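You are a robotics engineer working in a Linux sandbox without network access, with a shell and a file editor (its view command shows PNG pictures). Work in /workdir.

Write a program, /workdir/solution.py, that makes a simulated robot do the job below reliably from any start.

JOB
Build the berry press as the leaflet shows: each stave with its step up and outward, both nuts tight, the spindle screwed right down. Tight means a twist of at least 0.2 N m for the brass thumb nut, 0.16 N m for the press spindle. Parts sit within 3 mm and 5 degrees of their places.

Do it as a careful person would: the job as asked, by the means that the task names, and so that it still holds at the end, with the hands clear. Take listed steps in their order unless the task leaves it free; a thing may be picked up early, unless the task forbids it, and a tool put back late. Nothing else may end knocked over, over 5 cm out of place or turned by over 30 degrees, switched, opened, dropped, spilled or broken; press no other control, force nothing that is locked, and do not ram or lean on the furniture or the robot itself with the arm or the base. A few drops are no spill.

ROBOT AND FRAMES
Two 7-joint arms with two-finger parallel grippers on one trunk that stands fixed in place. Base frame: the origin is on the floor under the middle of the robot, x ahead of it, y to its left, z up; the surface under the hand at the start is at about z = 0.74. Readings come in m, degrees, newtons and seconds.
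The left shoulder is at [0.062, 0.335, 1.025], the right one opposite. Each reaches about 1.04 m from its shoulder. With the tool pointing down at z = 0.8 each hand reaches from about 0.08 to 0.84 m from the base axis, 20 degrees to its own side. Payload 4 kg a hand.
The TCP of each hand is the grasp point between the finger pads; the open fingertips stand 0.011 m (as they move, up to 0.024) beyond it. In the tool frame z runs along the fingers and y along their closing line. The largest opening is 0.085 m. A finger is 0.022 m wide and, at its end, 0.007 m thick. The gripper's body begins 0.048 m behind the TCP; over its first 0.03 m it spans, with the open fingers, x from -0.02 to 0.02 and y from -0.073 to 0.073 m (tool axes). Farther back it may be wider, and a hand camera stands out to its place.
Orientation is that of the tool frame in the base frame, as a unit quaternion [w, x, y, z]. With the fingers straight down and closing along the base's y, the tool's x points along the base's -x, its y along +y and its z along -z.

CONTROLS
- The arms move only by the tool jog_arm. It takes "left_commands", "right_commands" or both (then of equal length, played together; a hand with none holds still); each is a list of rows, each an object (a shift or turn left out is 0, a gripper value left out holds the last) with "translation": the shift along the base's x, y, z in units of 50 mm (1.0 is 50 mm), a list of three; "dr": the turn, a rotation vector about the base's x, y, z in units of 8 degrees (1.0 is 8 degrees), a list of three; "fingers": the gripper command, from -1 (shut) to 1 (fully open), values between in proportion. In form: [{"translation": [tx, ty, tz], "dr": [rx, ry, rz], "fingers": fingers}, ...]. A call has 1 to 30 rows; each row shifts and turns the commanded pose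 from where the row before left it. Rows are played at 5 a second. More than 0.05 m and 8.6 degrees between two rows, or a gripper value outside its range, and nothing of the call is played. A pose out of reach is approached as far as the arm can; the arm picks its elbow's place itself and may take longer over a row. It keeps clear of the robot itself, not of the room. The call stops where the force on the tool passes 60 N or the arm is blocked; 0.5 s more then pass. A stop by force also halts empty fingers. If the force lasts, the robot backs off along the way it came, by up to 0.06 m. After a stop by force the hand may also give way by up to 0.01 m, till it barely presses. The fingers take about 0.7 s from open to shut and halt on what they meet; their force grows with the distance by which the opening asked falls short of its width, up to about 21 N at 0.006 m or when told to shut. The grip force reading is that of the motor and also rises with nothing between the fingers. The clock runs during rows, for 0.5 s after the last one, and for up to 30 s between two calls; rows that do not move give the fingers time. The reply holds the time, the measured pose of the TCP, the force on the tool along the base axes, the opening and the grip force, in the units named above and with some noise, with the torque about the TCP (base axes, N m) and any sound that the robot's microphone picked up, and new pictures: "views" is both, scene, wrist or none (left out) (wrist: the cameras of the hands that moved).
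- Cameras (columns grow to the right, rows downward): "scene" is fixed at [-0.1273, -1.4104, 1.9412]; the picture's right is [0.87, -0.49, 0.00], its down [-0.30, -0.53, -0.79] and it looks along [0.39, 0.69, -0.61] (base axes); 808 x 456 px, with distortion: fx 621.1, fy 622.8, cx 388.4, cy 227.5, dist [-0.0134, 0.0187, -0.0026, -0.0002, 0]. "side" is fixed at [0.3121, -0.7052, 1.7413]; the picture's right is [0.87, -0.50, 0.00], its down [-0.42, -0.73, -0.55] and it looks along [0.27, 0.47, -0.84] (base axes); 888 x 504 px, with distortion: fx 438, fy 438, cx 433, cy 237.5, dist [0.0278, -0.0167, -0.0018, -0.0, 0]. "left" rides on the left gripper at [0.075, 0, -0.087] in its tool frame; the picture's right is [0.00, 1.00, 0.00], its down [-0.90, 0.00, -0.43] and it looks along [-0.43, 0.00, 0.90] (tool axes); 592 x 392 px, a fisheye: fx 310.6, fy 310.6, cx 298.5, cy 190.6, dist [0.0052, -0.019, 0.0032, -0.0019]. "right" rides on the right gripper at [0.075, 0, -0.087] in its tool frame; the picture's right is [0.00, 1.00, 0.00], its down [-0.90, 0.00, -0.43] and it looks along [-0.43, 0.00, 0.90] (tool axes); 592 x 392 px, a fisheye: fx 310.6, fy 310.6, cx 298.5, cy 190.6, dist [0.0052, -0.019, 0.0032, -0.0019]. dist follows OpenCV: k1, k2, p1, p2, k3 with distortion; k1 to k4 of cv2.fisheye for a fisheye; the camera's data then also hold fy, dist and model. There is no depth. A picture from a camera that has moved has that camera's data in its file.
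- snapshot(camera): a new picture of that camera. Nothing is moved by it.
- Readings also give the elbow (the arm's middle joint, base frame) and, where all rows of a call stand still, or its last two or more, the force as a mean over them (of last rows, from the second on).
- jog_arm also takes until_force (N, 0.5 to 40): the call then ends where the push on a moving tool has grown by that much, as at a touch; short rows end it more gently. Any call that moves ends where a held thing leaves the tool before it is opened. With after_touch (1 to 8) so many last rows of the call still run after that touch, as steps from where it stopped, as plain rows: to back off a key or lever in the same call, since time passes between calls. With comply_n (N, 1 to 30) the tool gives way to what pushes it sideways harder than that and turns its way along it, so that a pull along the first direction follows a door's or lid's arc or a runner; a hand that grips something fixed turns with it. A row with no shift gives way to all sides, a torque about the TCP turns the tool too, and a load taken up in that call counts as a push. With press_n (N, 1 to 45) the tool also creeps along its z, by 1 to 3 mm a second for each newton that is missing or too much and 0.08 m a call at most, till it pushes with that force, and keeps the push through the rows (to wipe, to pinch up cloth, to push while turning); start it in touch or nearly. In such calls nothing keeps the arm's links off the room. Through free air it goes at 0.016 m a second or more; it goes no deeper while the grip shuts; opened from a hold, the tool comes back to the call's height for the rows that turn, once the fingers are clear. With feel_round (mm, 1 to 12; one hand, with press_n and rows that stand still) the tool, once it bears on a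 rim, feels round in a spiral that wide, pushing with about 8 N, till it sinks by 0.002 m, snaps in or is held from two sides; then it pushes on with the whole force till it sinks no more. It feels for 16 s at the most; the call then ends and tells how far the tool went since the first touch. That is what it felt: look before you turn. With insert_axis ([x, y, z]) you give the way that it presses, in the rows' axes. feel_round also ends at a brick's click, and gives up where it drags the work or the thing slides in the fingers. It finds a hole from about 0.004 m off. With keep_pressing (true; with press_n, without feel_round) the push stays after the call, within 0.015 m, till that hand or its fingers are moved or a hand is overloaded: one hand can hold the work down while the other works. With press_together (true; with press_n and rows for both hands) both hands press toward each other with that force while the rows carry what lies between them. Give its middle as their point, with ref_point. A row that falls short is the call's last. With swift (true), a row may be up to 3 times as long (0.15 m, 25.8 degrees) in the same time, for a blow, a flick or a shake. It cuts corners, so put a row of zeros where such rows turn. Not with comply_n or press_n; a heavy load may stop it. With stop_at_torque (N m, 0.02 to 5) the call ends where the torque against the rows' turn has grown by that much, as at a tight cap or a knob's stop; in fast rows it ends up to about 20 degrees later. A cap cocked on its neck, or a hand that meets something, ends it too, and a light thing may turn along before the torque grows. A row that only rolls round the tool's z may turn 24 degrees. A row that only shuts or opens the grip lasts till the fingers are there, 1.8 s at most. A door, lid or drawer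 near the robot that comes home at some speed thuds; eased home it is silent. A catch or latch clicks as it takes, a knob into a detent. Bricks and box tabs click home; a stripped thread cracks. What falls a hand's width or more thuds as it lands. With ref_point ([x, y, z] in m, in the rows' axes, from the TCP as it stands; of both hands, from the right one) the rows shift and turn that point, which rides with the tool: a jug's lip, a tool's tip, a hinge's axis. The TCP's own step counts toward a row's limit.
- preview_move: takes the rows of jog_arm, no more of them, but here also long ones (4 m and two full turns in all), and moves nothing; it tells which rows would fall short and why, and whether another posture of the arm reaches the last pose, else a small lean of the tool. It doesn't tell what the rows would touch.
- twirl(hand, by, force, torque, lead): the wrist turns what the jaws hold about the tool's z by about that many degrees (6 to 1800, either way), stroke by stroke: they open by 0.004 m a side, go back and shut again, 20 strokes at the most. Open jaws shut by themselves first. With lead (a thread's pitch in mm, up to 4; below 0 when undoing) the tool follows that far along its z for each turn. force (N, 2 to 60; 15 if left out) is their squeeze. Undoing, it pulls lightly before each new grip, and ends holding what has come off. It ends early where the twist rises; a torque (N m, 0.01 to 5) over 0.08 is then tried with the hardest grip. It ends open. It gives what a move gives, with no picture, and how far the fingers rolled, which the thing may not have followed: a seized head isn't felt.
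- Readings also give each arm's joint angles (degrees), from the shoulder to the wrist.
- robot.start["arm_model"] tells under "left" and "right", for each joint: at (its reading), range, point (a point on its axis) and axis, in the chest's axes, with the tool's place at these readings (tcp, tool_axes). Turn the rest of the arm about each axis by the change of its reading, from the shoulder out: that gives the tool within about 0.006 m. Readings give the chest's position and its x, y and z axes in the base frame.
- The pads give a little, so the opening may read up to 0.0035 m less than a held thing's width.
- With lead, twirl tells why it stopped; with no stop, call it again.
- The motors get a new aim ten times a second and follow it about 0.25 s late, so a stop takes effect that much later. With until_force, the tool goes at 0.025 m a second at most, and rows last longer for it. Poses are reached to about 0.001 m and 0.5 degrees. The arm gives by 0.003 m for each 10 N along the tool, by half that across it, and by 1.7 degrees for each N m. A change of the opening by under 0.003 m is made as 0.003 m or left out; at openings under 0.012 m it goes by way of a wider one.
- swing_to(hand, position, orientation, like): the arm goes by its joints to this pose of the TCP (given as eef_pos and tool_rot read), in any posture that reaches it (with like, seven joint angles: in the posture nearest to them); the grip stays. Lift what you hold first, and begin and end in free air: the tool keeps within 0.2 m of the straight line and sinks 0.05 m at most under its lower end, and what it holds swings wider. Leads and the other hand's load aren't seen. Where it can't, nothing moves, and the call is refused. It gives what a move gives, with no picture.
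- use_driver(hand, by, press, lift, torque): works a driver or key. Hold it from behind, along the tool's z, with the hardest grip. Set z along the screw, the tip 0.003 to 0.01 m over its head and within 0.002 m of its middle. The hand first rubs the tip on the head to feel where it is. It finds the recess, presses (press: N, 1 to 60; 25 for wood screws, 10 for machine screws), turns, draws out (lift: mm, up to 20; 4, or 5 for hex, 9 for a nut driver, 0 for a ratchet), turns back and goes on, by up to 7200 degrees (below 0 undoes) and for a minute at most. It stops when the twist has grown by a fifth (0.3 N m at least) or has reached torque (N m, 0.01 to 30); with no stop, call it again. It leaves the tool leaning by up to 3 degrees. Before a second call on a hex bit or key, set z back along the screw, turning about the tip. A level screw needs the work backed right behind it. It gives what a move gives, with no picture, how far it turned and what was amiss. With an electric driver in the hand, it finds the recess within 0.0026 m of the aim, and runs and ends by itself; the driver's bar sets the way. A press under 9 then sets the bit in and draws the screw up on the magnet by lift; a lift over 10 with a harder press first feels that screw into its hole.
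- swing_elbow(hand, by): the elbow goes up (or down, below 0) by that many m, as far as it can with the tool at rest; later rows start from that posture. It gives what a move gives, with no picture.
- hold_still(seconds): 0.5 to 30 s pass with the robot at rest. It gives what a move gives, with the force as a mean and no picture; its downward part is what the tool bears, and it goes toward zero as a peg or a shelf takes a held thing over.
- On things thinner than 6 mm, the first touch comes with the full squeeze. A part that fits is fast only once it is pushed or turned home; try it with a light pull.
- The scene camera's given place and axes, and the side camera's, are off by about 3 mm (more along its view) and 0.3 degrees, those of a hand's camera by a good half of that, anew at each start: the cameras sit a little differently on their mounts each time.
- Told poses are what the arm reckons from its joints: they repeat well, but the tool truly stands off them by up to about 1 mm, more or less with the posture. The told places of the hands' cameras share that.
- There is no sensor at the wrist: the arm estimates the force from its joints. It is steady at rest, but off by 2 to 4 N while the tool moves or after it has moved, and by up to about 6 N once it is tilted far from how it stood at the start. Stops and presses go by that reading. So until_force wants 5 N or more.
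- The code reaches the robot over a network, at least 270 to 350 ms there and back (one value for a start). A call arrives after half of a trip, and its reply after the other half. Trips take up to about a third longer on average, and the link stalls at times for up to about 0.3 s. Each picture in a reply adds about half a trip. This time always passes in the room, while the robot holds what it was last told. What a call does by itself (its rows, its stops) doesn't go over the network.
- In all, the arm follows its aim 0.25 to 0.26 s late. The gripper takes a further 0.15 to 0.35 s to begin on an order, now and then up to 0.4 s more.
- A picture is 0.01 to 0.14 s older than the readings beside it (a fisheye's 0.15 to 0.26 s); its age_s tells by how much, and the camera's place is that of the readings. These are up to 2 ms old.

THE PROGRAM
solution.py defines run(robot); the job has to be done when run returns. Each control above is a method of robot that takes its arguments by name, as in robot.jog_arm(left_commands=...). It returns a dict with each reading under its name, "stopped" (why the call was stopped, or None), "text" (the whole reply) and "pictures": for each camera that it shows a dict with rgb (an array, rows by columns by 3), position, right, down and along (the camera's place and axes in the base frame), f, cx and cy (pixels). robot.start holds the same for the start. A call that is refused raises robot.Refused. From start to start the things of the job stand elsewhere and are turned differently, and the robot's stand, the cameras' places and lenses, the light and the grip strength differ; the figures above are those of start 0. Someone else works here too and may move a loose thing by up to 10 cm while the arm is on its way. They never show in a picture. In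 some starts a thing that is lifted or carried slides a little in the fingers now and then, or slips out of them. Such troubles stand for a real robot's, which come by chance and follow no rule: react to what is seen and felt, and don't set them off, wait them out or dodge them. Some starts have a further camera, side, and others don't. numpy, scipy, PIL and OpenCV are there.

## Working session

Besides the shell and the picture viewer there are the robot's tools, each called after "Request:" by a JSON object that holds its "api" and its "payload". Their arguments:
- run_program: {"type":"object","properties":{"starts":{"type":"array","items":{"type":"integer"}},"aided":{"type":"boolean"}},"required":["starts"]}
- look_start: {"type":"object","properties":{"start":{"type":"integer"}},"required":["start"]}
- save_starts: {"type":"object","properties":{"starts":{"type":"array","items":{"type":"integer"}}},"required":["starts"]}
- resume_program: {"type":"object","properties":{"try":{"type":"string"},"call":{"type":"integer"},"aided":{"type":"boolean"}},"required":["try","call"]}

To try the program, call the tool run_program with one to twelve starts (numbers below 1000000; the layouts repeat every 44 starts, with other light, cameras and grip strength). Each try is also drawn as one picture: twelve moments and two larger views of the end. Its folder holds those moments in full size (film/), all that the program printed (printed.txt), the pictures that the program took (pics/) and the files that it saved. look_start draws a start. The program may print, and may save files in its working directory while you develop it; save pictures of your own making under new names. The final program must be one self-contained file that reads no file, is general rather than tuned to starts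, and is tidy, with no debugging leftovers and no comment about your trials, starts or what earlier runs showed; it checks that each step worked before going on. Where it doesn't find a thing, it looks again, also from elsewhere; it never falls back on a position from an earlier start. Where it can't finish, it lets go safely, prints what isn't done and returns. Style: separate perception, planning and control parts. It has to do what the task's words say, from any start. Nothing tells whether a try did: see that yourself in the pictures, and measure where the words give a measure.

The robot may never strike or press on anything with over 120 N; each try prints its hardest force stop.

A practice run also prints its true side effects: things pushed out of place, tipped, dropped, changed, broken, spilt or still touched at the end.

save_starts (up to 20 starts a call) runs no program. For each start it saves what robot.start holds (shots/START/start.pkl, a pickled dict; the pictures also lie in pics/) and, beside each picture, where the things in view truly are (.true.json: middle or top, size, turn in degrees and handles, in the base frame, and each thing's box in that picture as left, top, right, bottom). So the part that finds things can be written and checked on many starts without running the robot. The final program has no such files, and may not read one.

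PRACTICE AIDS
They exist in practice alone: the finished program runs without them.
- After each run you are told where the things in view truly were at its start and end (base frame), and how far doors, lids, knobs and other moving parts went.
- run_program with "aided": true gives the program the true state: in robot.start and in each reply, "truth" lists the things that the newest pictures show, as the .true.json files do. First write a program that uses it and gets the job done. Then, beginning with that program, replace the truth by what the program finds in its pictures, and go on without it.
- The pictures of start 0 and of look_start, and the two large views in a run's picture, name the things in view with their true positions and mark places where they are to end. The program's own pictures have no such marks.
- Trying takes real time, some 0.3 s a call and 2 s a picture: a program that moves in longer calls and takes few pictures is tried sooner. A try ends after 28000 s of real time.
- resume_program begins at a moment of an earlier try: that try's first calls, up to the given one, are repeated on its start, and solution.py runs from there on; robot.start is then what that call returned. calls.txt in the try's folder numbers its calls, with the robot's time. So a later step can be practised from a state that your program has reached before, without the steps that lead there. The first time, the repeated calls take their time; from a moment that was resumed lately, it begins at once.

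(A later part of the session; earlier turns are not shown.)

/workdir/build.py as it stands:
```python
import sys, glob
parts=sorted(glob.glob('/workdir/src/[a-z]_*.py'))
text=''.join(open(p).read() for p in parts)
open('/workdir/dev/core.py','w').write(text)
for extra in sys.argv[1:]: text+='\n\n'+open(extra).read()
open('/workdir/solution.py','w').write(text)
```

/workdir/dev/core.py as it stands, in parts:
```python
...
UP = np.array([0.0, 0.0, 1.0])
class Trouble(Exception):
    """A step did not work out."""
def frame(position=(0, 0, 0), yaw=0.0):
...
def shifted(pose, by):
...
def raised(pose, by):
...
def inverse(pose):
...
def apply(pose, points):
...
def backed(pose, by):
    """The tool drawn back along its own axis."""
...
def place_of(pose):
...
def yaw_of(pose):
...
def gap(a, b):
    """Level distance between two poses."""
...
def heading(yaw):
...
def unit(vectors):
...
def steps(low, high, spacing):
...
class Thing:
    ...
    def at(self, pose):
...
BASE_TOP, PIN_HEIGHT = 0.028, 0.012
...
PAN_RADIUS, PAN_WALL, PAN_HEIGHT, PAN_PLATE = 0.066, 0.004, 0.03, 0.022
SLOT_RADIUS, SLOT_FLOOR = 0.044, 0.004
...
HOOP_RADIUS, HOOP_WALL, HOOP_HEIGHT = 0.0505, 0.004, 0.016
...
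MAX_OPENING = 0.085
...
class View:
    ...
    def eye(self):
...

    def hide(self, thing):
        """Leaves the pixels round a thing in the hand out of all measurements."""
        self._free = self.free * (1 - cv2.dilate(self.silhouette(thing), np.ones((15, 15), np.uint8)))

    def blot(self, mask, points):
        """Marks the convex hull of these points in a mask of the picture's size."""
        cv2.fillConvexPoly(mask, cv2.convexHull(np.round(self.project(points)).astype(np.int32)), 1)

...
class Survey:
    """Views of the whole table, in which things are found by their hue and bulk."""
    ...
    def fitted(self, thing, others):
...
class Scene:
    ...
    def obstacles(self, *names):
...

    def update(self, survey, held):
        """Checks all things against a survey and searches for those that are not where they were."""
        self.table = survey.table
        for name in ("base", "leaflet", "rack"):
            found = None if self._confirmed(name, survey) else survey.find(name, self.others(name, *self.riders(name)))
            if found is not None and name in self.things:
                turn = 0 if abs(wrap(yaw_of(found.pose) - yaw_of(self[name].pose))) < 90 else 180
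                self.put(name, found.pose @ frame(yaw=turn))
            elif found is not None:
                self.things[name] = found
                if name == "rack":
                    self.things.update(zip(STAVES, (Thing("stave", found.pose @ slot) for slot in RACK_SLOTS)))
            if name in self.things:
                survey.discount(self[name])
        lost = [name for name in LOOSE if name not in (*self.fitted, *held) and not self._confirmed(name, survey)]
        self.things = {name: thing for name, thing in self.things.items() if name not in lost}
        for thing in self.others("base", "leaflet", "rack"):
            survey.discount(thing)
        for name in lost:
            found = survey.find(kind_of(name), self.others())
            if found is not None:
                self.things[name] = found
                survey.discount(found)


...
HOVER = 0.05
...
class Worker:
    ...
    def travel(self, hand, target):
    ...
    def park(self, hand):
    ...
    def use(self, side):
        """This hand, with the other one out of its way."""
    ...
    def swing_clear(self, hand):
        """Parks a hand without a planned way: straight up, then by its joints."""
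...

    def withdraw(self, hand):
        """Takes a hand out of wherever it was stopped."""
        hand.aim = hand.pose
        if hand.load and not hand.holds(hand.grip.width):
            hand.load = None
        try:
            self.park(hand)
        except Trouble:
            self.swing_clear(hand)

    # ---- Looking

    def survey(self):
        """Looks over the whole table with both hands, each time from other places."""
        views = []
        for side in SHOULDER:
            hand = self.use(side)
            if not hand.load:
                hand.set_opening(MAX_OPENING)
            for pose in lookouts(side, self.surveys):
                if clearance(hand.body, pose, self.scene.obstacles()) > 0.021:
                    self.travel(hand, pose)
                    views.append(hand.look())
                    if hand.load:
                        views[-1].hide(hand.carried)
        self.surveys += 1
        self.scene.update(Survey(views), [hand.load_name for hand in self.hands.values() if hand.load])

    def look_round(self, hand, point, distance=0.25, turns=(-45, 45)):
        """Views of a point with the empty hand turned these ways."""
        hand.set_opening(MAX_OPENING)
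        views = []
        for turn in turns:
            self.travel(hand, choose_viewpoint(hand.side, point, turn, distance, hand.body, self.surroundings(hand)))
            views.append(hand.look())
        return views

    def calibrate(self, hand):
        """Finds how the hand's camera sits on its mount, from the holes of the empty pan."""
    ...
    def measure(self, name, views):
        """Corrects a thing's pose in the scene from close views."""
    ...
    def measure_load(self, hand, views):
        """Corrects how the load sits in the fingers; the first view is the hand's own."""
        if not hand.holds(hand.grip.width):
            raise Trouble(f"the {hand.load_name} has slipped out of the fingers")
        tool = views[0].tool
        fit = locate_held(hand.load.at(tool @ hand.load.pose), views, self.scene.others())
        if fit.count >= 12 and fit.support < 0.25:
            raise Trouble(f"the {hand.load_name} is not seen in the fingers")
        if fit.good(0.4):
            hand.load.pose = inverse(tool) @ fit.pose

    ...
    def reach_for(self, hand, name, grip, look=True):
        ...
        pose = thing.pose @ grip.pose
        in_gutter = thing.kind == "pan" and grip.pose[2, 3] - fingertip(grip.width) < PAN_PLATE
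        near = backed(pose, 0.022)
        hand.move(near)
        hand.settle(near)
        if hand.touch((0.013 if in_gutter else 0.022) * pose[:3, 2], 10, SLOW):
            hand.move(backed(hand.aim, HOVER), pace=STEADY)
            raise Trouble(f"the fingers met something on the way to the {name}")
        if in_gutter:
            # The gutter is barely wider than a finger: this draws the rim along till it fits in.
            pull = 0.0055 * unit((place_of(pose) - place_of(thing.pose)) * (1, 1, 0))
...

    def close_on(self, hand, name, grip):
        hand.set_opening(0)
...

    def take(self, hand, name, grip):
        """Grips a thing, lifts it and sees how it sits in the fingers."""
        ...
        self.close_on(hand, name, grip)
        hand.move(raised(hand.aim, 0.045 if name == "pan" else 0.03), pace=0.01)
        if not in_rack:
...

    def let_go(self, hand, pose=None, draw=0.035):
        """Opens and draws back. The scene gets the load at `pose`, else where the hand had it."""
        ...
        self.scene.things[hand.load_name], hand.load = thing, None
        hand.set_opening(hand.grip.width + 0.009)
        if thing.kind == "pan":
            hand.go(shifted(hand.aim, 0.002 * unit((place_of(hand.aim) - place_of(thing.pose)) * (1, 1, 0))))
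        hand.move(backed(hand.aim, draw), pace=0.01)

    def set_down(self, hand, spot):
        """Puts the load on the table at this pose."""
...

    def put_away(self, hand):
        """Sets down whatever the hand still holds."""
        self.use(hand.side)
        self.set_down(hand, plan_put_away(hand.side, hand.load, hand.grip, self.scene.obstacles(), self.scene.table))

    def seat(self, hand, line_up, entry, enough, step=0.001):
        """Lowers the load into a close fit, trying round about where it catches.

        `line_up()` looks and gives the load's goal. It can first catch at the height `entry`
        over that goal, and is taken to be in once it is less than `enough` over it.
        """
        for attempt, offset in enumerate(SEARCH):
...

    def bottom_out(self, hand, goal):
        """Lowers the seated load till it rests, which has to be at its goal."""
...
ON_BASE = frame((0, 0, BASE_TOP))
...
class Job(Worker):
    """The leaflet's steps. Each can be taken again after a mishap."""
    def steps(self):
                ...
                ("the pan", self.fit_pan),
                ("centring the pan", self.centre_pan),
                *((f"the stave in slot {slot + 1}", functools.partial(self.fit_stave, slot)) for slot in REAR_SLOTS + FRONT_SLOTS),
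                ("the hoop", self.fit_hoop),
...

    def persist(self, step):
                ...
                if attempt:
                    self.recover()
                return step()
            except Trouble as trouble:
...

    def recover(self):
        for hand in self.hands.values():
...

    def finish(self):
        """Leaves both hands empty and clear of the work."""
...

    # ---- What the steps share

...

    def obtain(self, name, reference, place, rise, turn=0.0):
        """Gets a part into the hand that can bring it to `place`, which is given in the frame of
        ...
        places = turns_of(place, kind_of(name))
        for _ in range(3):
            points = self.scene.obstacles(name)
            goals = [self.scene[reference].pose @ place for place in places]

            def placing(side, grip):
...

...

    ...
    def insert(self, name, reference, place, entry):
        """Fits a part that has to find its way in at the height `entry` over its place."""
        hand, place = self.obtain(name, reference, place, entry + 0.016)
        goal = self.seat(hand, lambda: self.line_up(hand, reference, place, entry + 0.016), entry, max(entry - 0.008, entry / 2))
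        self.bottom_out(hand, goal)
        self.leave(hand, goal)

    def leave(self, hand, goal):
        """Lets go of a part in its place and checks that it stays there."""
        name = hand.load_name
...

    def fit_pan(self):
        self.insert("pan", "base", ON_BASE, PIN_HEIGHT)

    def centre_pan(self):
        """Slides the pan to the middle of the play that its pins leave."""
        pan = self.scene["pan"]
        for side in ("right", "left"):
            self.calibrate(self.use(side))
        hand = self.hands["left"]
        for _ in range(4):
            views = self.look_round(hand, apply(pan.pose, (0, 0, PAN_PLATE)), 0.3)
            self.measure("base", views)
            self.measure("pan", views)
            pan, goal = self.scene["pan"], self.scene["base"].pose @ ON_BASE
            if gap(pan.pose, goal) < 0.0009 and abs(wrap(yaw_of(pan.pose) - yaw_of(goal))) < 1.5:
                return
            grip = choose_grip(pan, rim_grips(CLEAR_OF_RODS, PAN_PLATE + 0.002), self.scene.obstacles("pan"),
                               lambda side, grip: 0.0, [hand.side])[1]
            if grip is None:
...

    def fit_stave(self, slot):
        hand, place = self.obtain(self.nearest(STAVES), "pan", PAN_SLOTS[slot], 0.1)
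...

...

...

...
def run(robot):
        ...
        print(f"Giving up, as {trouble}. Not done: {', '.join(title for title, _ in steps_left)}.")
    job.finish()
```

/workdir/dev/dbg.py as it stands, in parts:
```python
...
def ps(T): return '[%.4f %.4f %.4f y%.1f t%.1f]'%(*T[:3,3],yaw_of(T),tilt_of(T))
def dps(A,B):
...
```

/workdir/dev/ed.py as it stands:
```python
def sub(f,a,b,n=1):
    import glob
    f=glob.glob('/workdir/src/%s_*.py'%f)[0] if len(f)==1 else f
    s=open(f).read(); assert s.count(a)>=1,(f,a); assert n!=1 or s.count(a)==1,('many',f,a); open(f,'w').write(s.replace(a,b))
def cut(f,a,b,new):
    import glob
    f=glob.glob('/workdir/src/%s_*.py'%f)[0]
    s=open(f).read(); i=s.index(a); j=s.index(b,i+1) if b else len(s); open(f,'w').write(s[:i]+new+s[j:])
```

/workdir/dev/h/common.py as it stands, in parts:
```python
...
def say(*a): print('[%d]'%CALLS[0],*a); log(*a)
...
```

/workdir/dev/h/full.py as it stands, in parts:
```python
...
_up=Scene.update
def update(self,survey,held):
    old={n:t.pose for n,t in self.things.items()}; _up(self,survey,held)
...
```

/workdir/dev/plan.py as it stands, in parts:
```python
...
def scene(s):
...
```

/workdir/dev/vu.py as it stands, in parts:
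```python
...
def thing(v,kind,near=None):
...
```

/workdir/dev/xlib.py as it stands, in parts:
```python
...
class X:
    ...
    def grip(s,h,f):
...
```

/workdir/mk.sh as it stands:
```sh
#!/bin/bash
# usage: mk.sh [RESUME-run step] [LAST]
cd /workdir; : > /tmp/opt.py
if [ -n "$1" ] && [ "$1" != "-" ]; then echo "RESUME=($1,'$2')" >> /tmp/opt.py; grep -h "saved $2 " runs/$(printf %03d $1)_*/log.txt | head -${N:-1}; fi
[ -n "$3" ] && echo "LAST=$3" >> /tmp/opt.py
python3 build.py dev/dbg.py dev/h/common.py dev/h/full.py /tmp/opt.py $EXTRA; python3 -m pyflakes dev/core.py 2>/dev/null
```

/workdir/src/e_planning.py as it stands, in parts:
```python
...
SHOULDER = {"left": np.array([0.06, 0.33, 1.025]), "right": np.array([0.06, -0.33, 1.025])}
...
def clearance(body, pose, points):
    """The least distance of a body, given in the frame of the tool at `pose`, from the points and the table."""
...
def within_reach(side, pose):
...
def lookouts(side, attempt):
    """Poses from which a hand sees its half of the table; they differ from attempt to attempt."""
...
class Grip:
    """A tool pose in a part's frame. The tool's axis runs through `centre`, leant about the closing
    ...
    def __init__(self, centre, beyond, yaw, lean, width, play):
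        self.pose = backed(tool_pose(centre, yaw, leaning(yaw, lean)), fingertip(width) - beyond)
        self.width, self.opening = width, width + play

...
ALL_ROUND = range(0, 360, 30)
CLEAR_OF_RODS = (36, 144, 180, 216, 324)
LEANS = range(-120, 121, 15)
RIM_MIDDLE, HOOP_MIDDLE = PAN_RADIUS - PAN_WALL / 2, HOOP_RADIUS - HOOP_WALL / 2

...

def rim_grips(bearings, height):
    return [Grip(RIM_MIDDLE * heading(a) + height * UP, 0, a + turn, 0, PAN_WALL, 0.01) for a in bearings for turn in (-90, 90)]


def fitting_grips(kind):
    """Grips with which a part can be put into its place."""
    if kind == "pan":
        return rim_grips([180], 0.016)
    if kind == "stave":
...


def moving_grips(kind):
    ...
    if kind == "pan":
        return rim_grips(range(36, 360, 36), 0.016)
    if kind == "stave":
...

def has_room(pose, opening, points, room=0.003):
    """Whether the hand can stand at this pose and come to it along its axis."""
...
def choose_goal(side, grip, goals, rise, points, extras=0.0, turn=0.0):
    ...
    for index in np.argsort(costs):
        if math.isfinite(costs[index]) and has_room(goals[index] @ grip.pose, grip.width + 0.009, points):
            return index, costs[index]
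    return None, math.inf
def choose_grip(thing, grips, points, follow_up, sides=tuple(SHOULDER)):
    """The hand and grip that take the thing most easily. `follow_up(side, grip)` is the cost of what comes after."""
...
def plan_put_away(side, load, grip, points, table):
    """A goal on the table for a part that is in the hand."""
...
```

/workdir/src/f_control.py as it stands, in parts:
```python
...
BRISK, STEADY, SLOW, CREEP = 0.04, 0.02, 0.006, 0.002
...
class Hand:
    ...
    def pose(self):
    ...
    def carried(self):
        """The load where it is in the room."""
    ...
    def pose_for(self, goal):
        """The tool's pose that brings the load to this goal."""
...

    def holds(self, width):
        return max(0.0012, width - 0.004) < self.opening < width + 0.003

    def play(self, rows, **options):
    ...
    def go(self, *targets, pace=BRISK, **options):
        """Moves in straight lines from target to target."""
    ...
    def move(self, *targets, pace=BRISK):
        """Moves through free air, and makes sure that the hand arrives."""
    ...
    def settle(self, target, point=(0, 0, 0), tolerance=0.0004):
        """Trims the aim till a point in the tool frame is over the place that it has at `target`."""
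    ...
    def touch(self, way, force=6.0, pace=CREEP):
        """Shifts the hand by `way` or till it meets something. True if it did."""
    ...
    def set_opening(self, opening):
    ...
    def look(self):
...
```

View /workdir/v/a.png

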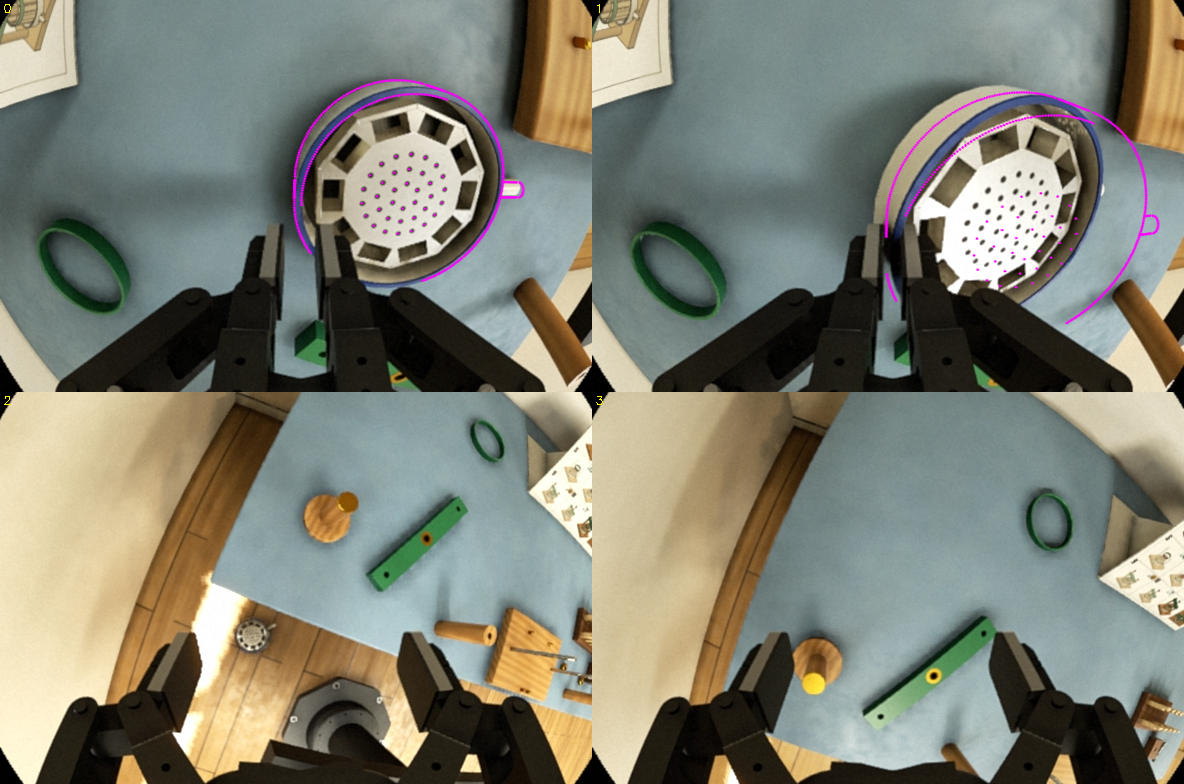

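```bash
cd /workdir
cd dev; python3 - <<'E'
from ed import *
cut('e','def rim_grips(','def fitting_grips','''def pan_grips():
    """Grips across the pan's plate. A finger is wider than a slot, so it leans and only its corner dips in."""
    depth, grips = 0.0075, []
    for yaw, lean in itertools.product(range(18, 360, 36), (30, -30, 40, -40)):
        angle = math.radians(lean)
        ahead = math.copysign(0.011, lean) * math.cos(angle) - depth / math.tan(2 * angle)
        tips = ahead * heading(yaw) + (PAN_PLATE - depth + 0.011 * abs(math.sin(angle))) * UP
        grips.append(Grip(tips, 0, yaw, lean, 0.0745, 0.006))
    return grips


''')
sub('e','rim_grips([180], 0.016)','pan_grips()')
sub('e','rim_grips(range(36, 360, 36), 0.016)','pan_grips()')
sub('e','''CLEAR_OF_RODS = (36, 144, 180, 216, 324)
''','')
sub('e','RIM_MIDDLE, HOOP_MIDDLE = PAN_RADIUS - PAN_WALL / 2, HOOP_RADIUS - HOOP_WALL / 2','HOOP_MIDDLE = HOOP_RADIUS - HOOP_WALL / 2')
sub('e','''self.width, self.opening = width, width + play''','''self.width, self.opening, self.loose = width, width + play, width + min(play, 0.009)''')
sub('e','''        if math.isfinite(costs[index]) and has_room(goals[index] @ grip.pose, grip.width + 0.009, points):
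''','''        pose = goals[index] @ grip.pose
        if math.isfinite(costs[index]) and all(has_room(raised(pose, by), grip.loose, points) for by in (0, 0.04, 0.09)):
''')
cut('g','        in_gutter = ','    def close_on','''        near = backed(pose, 0.022)
        hand.move(near)
        hand.settle(near)
        if hand.touch(0.022 * pose[:3, 2], 10, SLOW):
            hand.move(backed(hand.aim, HOVER), pace=STEADY)
            raise Trouble(f"the fingers met something on the way to the {name}")

''')
sub('g','''        hand.set_opening(hand.grip.width + 0.009)
        if thing.kind == "pan":
            hand.go(shifted(hand.aim, 0.002 * unit((place_of(hand.aim) - place_of(thing.pose)) * (1, 1, 0))))
''','''        hand.set_opening(hand.grip.loose)
''')
sub('g','0.045 if name == "pan" else 0.03','0.03')
sub('f','''    def holds(self, width):
        return max(0.0012, width - 0.004) < self.opening < width + 0.003
''','''    def spans(self, width):
        """Whether the shut fingers have something of this width between them."""
        return max(0.0012, width - 0.004) < self.opening < width + 0.003

    @property
    def empty(self):
        """Whether the shut fingers have met each other."""
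        return self.opening < 0.0012
''')
sub('g','if hand.load and not hand.holds(hand.grip.width):','if hand.empty:')
sub('g','if not hand.holds(hand.grip.width):','if hand.empty:')
sub('g','hand.holds(','hand.spans(',2)
sub('h','hand.holds(','hand.spans(')
E
cat > h/r1.py <<'E'
def run(robot):
    job=Job(robot); L=job.hands['left']; S=job.scene
    job.use('left'); G=pan_grips()
    for sel in (slice(0,None,4),slice(1,None,4),slice(2,None,4)):
        pan=S['pan']; g=choose_grip(pan,G[sel],S.obstacles('pan'),lambda s,g:0,['left'])[1]
        if g is None: continue
        job.take(L,'pan',g); say(L.opening,ps(L.carried.pose),L.force)
        a=L.aim; L.move(raised(a,0.1),shifted(a,(-0.05,0,0.1)),a); job.measure_load(L,[L.look()]); say(L.opening,ps(L.carried.pose))
        spot=frame((*L.carried.pose[:2,3],0.74),yaw_of(L.carried.pose))
        job.set_down(L,spot); job.measure('pan',[L.look()]); say(dps(spot,S['pan'].pose))
E
cd ..; EXTRA=dev/h/r1.py ./mk.sh 41 1
```

```text
[118] saved 1 clock 283.5 real 145
```

Request:
{"api": "resume_program", "payload": {"try": "041_start0", "call": 118}}

```text
start 0: the program ran to its end; ended at 388 s after 59 calls; force stops 0; side effects: none; picture: runs/044_start0/film.png
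truly, at the start (base frame, m): press base middle [0.694, -0.103, 0.836], turned -90.0 degrees; juice pan middle [0.614, 0.151, 0.755], turned -87.0 degrees; basket stave middle [0.602, -0.279, 0.792], turned -90.0 degrees; basket stave middle [0.602, -0.321, 0.792], turned -90.0 degrees; basket stave middle [0.602, -0.363, 0.792], turned -90.0 degrees; basket stave middle [0.602, -0.405, 0.792], turned -90.0 degrees; basket stave middle [0.602, -0.447, 0.792], turned -90.0 degrees; basket stave middle [0.654, -0.279, 0.792], turned -90.0 degrees; basket stave middle [0.654, -0.321, 0.792], turned -90.0 degrees; basket stave middle [0.654, -0.363, 0.792], turned -90.0 degrees; basket stave middle [0.654, -0.405, 0.792], turned -90.0 degrees; basket stave middle [0.654, -0.447, 0.792], turned -90.0 degrees; green hoop middle [0.887, 0.249, 0.748], turned -174.0 degrees; press stamp middle [0.466, 0.092, 0.788], turned 159.0 degrees; press post middle [0.462, -0.045, 0.802], turned -164.0 degrees; press post middle [0.452, 0.262, 0.802], turned 46.0 degrees
truly, at the end (base frame, m): press base middle [0.47, -0.019, 0.836], turned -90.0 degrees; juice pan middle [0.617, 0.15, 0.755], turned -87.0 degrees; basket stave middle [0.602, -0.279, 0.792], turned -90.0 degrees; basket stave middle [0.602, -0.321, 0.792], turned -90.0 degrees; basket stave middle [0.602, -0.363, 0.792], turned -90.0 degrees; basket stave middle [0.602, -0.405, 0.792], turned -90.0 degrees; basket stave middle [0.602, -0.447, 0.792], turned -90.0 degrees; basket stave middle [0.654, -0.279, 0.792], turned -90.0 degrees; basket stave middle [0.654, -0.321, 0.792], turned -90.0 degrees; basket stave middle [0.654, -0.363, 0.792], turned -90.0 degrees; basket stave middle [0.654, -0.405, 0.792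], turned -90.0 degrees; basket stave middle [0.654, -0.447, 0.792], turned -90.0 degrees; green hoop middle [0.887, 0.249, 0.748], turned -174.0 degrees; press stamp middle [0.535, 0.527, 0.788], turned -141.0 degrees; press post middle [0.433, -0.31, 0.802], turned 169.0 degrees; press post middle [0.452, 0.262, 0.802], turned 46.0 degrees
[128] 0.0752 [0.6299 0.1515 0.7695 y-177.0 t0.0] [ 2.2  1.8 -4.4]
[130] 0.0752 [0.6308 0.1520 0.7698 y-176.9 t0.2]
[137] [-1.1  0.3  0. ][0.  0.  0.1]
[147] 0.0752 [0.6328 0.1511 0.7697 y-177.0 t0.2] [ 3.6  0.9 -2.1]
[149] 0.0752 [0.6328 0.1509 0.7695 y-177.0 t0.2]
[156] [-0.8 -0.1  0. ][0.  0.  0.1]
[168] 0.0752 [0.6324 0.1517 0.7701 y-176.9 t0.2] [ 3.8  2.  -5.2]
[170] 0.0752 [0.6325 0.1518 0.7709 y-176.8 t0.3]
[177] [-0.4  0.7  0. ][0. 0. 0.]
```

```bash
cd /workdir; cat runs/044_start0/log.txt | cut -c1-200 | head -40
```

```text
[122] locate pan 1 [0.4 0.2 0. ][0. 0. 0.] 1.00 72 <measure
[125] touch [  6.9  -8.5 -19.1] False went -19.1 [0.6295 0.1534 0.7737 y-50.8 t150.0] [-0.7  3.   0.5]
[125] grip pan left [0.6285 0.1538 0.7731 y-50.9 t150.0] lean30
[126] opening 0.0752
[128] locate_held pan 1 [ 0.5  0.  -0.1][-0.1  0.2  0.1] 1.00 72 <measure_load
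[128] 0.0752 [0.6299 0.1515 0.7695 y-177.0 t0.0] [ 2.2  1.8 -4.4]
[130] locate_held pan 1 [-0.  0.  0.][ 0.  0. -0.] 1.00 72 <measure_load
[130] 0.0752 [0.6308 0.1520 0.7698 y-176.9 t0.2]
[132] locate_held pan 1 [ 0. -0. -0.][-0.  -0.1  0. ] 1.00 72 <measure_load
[134] touch [ -0.  -0. -25.] True went -15.9 [0.6314 0.1518 0.7400 y-177.0 t0.1] [1.3 0.2 1.3]
[137] locate pan 1 [-1.1  0.3  0. ][0.  0.  0.1] 1.00 72 <measure
[137] [-1.1  0.3  0. ][0.  0.  0.1]
[140] locate pan 1 [-0.5  0.5  0. ][ 0.   0.  -0.1] 1.00 72 <measure
[144] touch [ -6.   -9.2 -19.1] False went -19.4 [0.6331 0.1535 0.7714 y57.3 t149.8] [ 3.2 -0.2  2.4]
[144] grip pan left [0.6331 0.1527 0.7731 y57.1 t150.0] lean30
[145] opening 0.0752
[147] locate_held pan 1 [-0.6 -0.1  0. ][-0.3  0.  -0.3] 0.93 72 <measure_load
[147] 0.0752 [0.6328 0.1511 0.7697 y-177.0 t0.2] [ 3.6  0.9 -2.1]
[149] locate_held pan 1 [ 0. -0.  0.][-0. -0. -0.] 0.92 72 <measure_load
[149] 0.0752 [0.6328 0.1509 0.7695 y-177.0 t0.2]
[151] locate_held pan 1 [-0.  0. -0.][0. 0. 0.] 0.92 72 <measure_load
[153] touch [ -0.  -0. -25.] True went -14.0 [0.6333 0.1511 0.7403 y-177.0 t0.1] [ 2.5  2.  -2.6]
[156] locate pan 1 [-0.8 -0.1  0. ][0.  0.  0.1] 1.00 72 <measure
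[156] [-0.8 -0.1  0. ][0.  0.  0.1]
[159] locate pan 1 [ 0.3 -0.6  0. ][0.  0.  0.1] 1.00 72 <measure
[165] touch [  0.8 -14.1 -16.9] False went -18.1 [0.6334 0.1543 0.7719 y-86.7 t140.0] [2.7 3.2 1.9]
[165] grip pan left [0.6332 0.1548 0.7731 y-86.8 t140.0] lean40
[166] opening 0.0752
[168] locate_held pan 1 [ 0.4 -0.1 -0.1][ 0.   0.1 -0. ] 1.00 72 <measure_load
[168] 0.0752 [0.6324 0.1517 0.7701 y-176.9 t0.2] [ 3.8  2.  -5.2]
[170] locate_held pan 1 [-0.  -0.1  0. ][-0.2  0.1  0. ] 1.00 72 <measure_load
[170] 0.0752 [0.6325 0.1518 0.7709 y-176.8 t0.3]
[172] locate_held pan 1 [ 0. -0.  0.][-0.  -0.1 -0. ] 1.00 72 <measure_load
[174] touch [ -0.  -0. -25.] True went -14.9 [0.6326 0.1513 0.7399 y-176.9 t0.1] [ 1.9  3.5 -0.7]
[177] locate pan 1 [-0.4  0.7  0. ][0. 0. 0.] 1.00 72 <measure
[177] [-0.4  0.7  0. ][0. 0. 0.]
```

```bash
cd /workdir/dev; python3 - <<'E'
from ed import *
sub('e','0.0745, 0.006))','0.075, 0.006))')
cut('g','    def withdraw(','    # ---- Looking','''    def withdraw(self, hand):
        """Lifts a hand out of wherever it was stopped, and puts away what it still holds."""
        points = self.scene.obstacles()
        hand.aim = hand.pose
        rise = next((z for z in steps(0, 0.24, 0.02) if clearance(hand.body, raised(hand.aim, z), points) > 0.025), 0.1)
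        hand.go(raised(hand.aim, rise), pace=0.01)
        hand.aim = hand.pose
        if hand.empty:
            hand.load = None
        if hand.load:
            self.put_away(hand)
        try:
            self.park(hand)
        except Trouble:
            self.swing_clear(hand)

    def clear_hands(self):
        """Leaves both hands empty and parked."""
        for hand in sorted(self.hands.values(), key=lambda hand: hand.load is not None):
            self.withdraw(hand)

''')
cut('g','    def survey(','    def look_round','''    def survey(self):
        """Looks over the whole table with both hands, each time from other places."""
        views = []
        for side in SHOULDER:
            hand = self.use(side)
            hand.set_opening(MAX_OPENING)
            for pose in lookouts(side, self.surveys):
                if clearance(hand.body, pose, self.scene.obstacles()) > 0.021:
                    self.travel(hand, pose)
                    views.append(hand.look())
        self.surveys += 1
        self.scene.update(Survey(views))

''')
cut('g','    def put_away(','    def seat(','''    def put_away(self, hand):
        """Sets the load down on a free place by feel, however it may sit in the fingers by now."""
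        spot = plan_put_away(hand.side, hand.load, hand.grip, self.scene.obstacles(), self.scene.table)
        self.travel(hand, within_reach(hand.side, raised(hand.pose_for(spot), 0.12)))
        with contextlib.suppress(Trouble):
            self.measure_load(hand, [hand.look()])
        hand.go(raised(hand.pose_for(spot), 0.06), pace=SLOW, until_force=8)
        hand.touch(-0.07 * UP, pace=SLOW)
        self.let_go(hand, spot, HOVER)

''')
cut('c','    def hide(','    def blot','')
sub('d','def update(self, survey, held):','def update(self, survey):')
sub('d','name not in (*self.fitted, *held)','name not in self.fitted')
cut('h','    def recover(','    # ---- What the steps share','')
sub('h','''                    self.recover()
''','''                    self.clear_hands()
                    self.survey()
''')
sub('h','''    job.finish()
''','''    for _ in range(3):
        with contextlib.suppress(Trouble):
            return job.clear_hands()
''')
sub('h','''                ("centring the pan", self.centre_pan),
''','''                ("checking the cameras", self.check_cameras),
''')
cut('h','    def fit_pan(','    def fit_stave','''    def fit_pan(self):
        """The pins leave the pan some play; it is set down again if it is far off their middle."""
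        for allowed in (0.0012, 0.0016, 0.003):
            self.scene.fitted.discard("pan")
            hand = self.insert("pan", "base", ON_BASE, PIN_HEIGHT)
            views = self.look_round(hand, apply(self.scene["pan"].pose, (0, 0, PAN_PLATE)), 0.3)
            self.measure("base", views)
            self.measure("pan", views)
            miss = inverse(self.scene["base"].pose @ ON_BASE) @ self.scene["pan"].pose
            if max(gap(miss, np.eye(4)), SLOT_RADIUS * abs(math.radians(yaw_of(miss)))) < allowed:
                return
        raise Trouble("the pan is off the middle of the base")

    def check_cameras(self):
        for side in SHOULDER:
            self.calibrate(self.use(side))

''')
sub('h','''        self.bottom_out(hand, goal)
        self.leave(hand, goal)

    def leave''','''        self.bottom_out(hand, goal)
        self.leave(hand, goal)
        return hand

    def leave''')
sub('h','''over its place."""
        hand, place = self.obtain(name, reference, place, entry''','''over its place. Gives the hand."""
        hand, place = self.obtain(name, reference, place, entry''')
sub('/workdir/dev/h/full.py','survey,held','survey',2)
E
cd ..; ./mk.sh 41 1
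```

```text
[118] saved 1 clock 283.5 real 145
```

Request:
{"api": "resume_program", "payload": {"try": "041_start0", "call": 118}}

```text
start 0: the program ran to its end; ended at 2532 s after 952 calls; force stops 0; side effects: none; picture: runs/045_start0/film.png
truly, at the start (base frame, m): press base middle [0.694, -0.103, 0.836], turned -90.0 degrees; juice pan middle [0.614, 0.151, 0.755], turned -87.0 degrees; basket stave middle [0.602, -0.279, 0.792], turned -90.0 degrees; basket stave middle [0.602, -0.321, 0.792], turned -90.0 degrees; basket stave middle [0.602, -0.363, 0.792], turned -90.0 degrees; basket stave middle [0.602, -0.405, 0.792], turned -90.0 degrees; basket stave middle [0.602, -0.447, 0.792], turned -90.0 degrees; basket stave middle [0.654, -0.279, 0.792], turned -90.0 degrees; basket stave middle [0.654, -0.321, 0.792], turned -90.0 degrees; basket stave middle [0.654, -0.363, 0.792], turned -90.0 degrees; basket stave middle [0.654, -0.405, 0.792], turned -90.0 degrees; basket stave middle [0.654, -0.447, 0.792], turned -90.0 degrees; green hoop middle [0.887, 0.249, 0.748], turned -174.0 degrees; press stamp middle [0.466, 0.092, 0.788], turned 159.0 degrees; press post middle [0.462, -0.045, 0.802], turned -164.0 degrees; press post middle [0.452, 0.262, 0.802], turned 46.0 degrees
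truly, at the end (base frame, m): press base middle [0.473, -0.02, 0.836], turned -89.0 degrees; juice pan middle [0.456, -0.02, 0.783], turned -89.0 degrees; basket stave middle [0.516, -0.019, 0.82], turned 91.0 degrees; basket stave middle [0.487, -0.061, 0.819], turned 19.0 degrees; basket stave middle [0.508, -0.044, 0.82], turned 55.0 degrees; basket stave middle [0.507, 0.006, 0.82], turned 127.0 degrees; basket stave middle [0.486, 0.022, 0.82], turned 163.0 degrees; basket stave middle [0.428, -0.02, 0.819], turned -89.0 degrees; basket stave middle [0.458, 0.022, 0.819], turned -161.0 degrees; basket stave middle [0.437, 0.006, 0.819], turned -125.0 degrees; basket stave middle [0.437, -0.045, 0.819], turned -53.0 degrees; basket stave middle [0.46, -0.062, 0.819], turned -17.0 degrees; green hoop middle [0.47, -0.021, 0.855], turned 101.0 degrees; press stamp middle [0.471, -0.02, 0.838], turned 159.0 degrees; press post middle [0.475, -0.119, 0.83], turned -161.0 degrees; press post middle [0.471, 0.08, 0.83], turned 17.0 degrees
Trouble: the stave 9 did not stay in its place.
Trouble: the beam does not go all the way down.
Trouble: the beam does not go all the way down.
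Trouble: the right hand falls short of its aim.
Trouble: the right hand falls short of its aim.
Trouble: the right hand falls short of its aim.
Trouble: the spindle has not been found.
Trouble: the spindle has not been found.
Trouble: the spindle has not been found.
Trouble: the spindle has not been found.
Giving up, as it failed 5 times. Not done: starting the spindle, screwing the spindle down.
```

```bash
cd /workdir; wc -l src/*; cat mk.sh
```

```text
   271 src/a_geometry.py
   106 src/b_shapes.py
   288 src/c_vision.py
   277 src/d_scene.py
   416 src/e_planning.py
   179 src/f_control.py
   252 src/g_skills.py
   307 src/h_job.py
  2096 total
#!/bin/bash
# usage: mk.sh [RESUME-run step] [LAST]
cd /workdir; : > /tmp/opt.py
if [ -n "$1" ] && [ "$1" != "-" ]; then echo "RESUME=($1,'$2')" >> /tmp/opt.py; grep -h "saved $2 " runs/$(printf %03d $1)_*/log.txt | head -${N:-1}; fi
[ -n "$3" ] && echo "LAST=$3" >> /tmp/opt.py
python3 build.py dev/dbg.py dev/h/common.py dev/h/full.py /tmp/opt.py $EXTRA; python3 -m pyflakes dev/core.py 2>/dev/null
```

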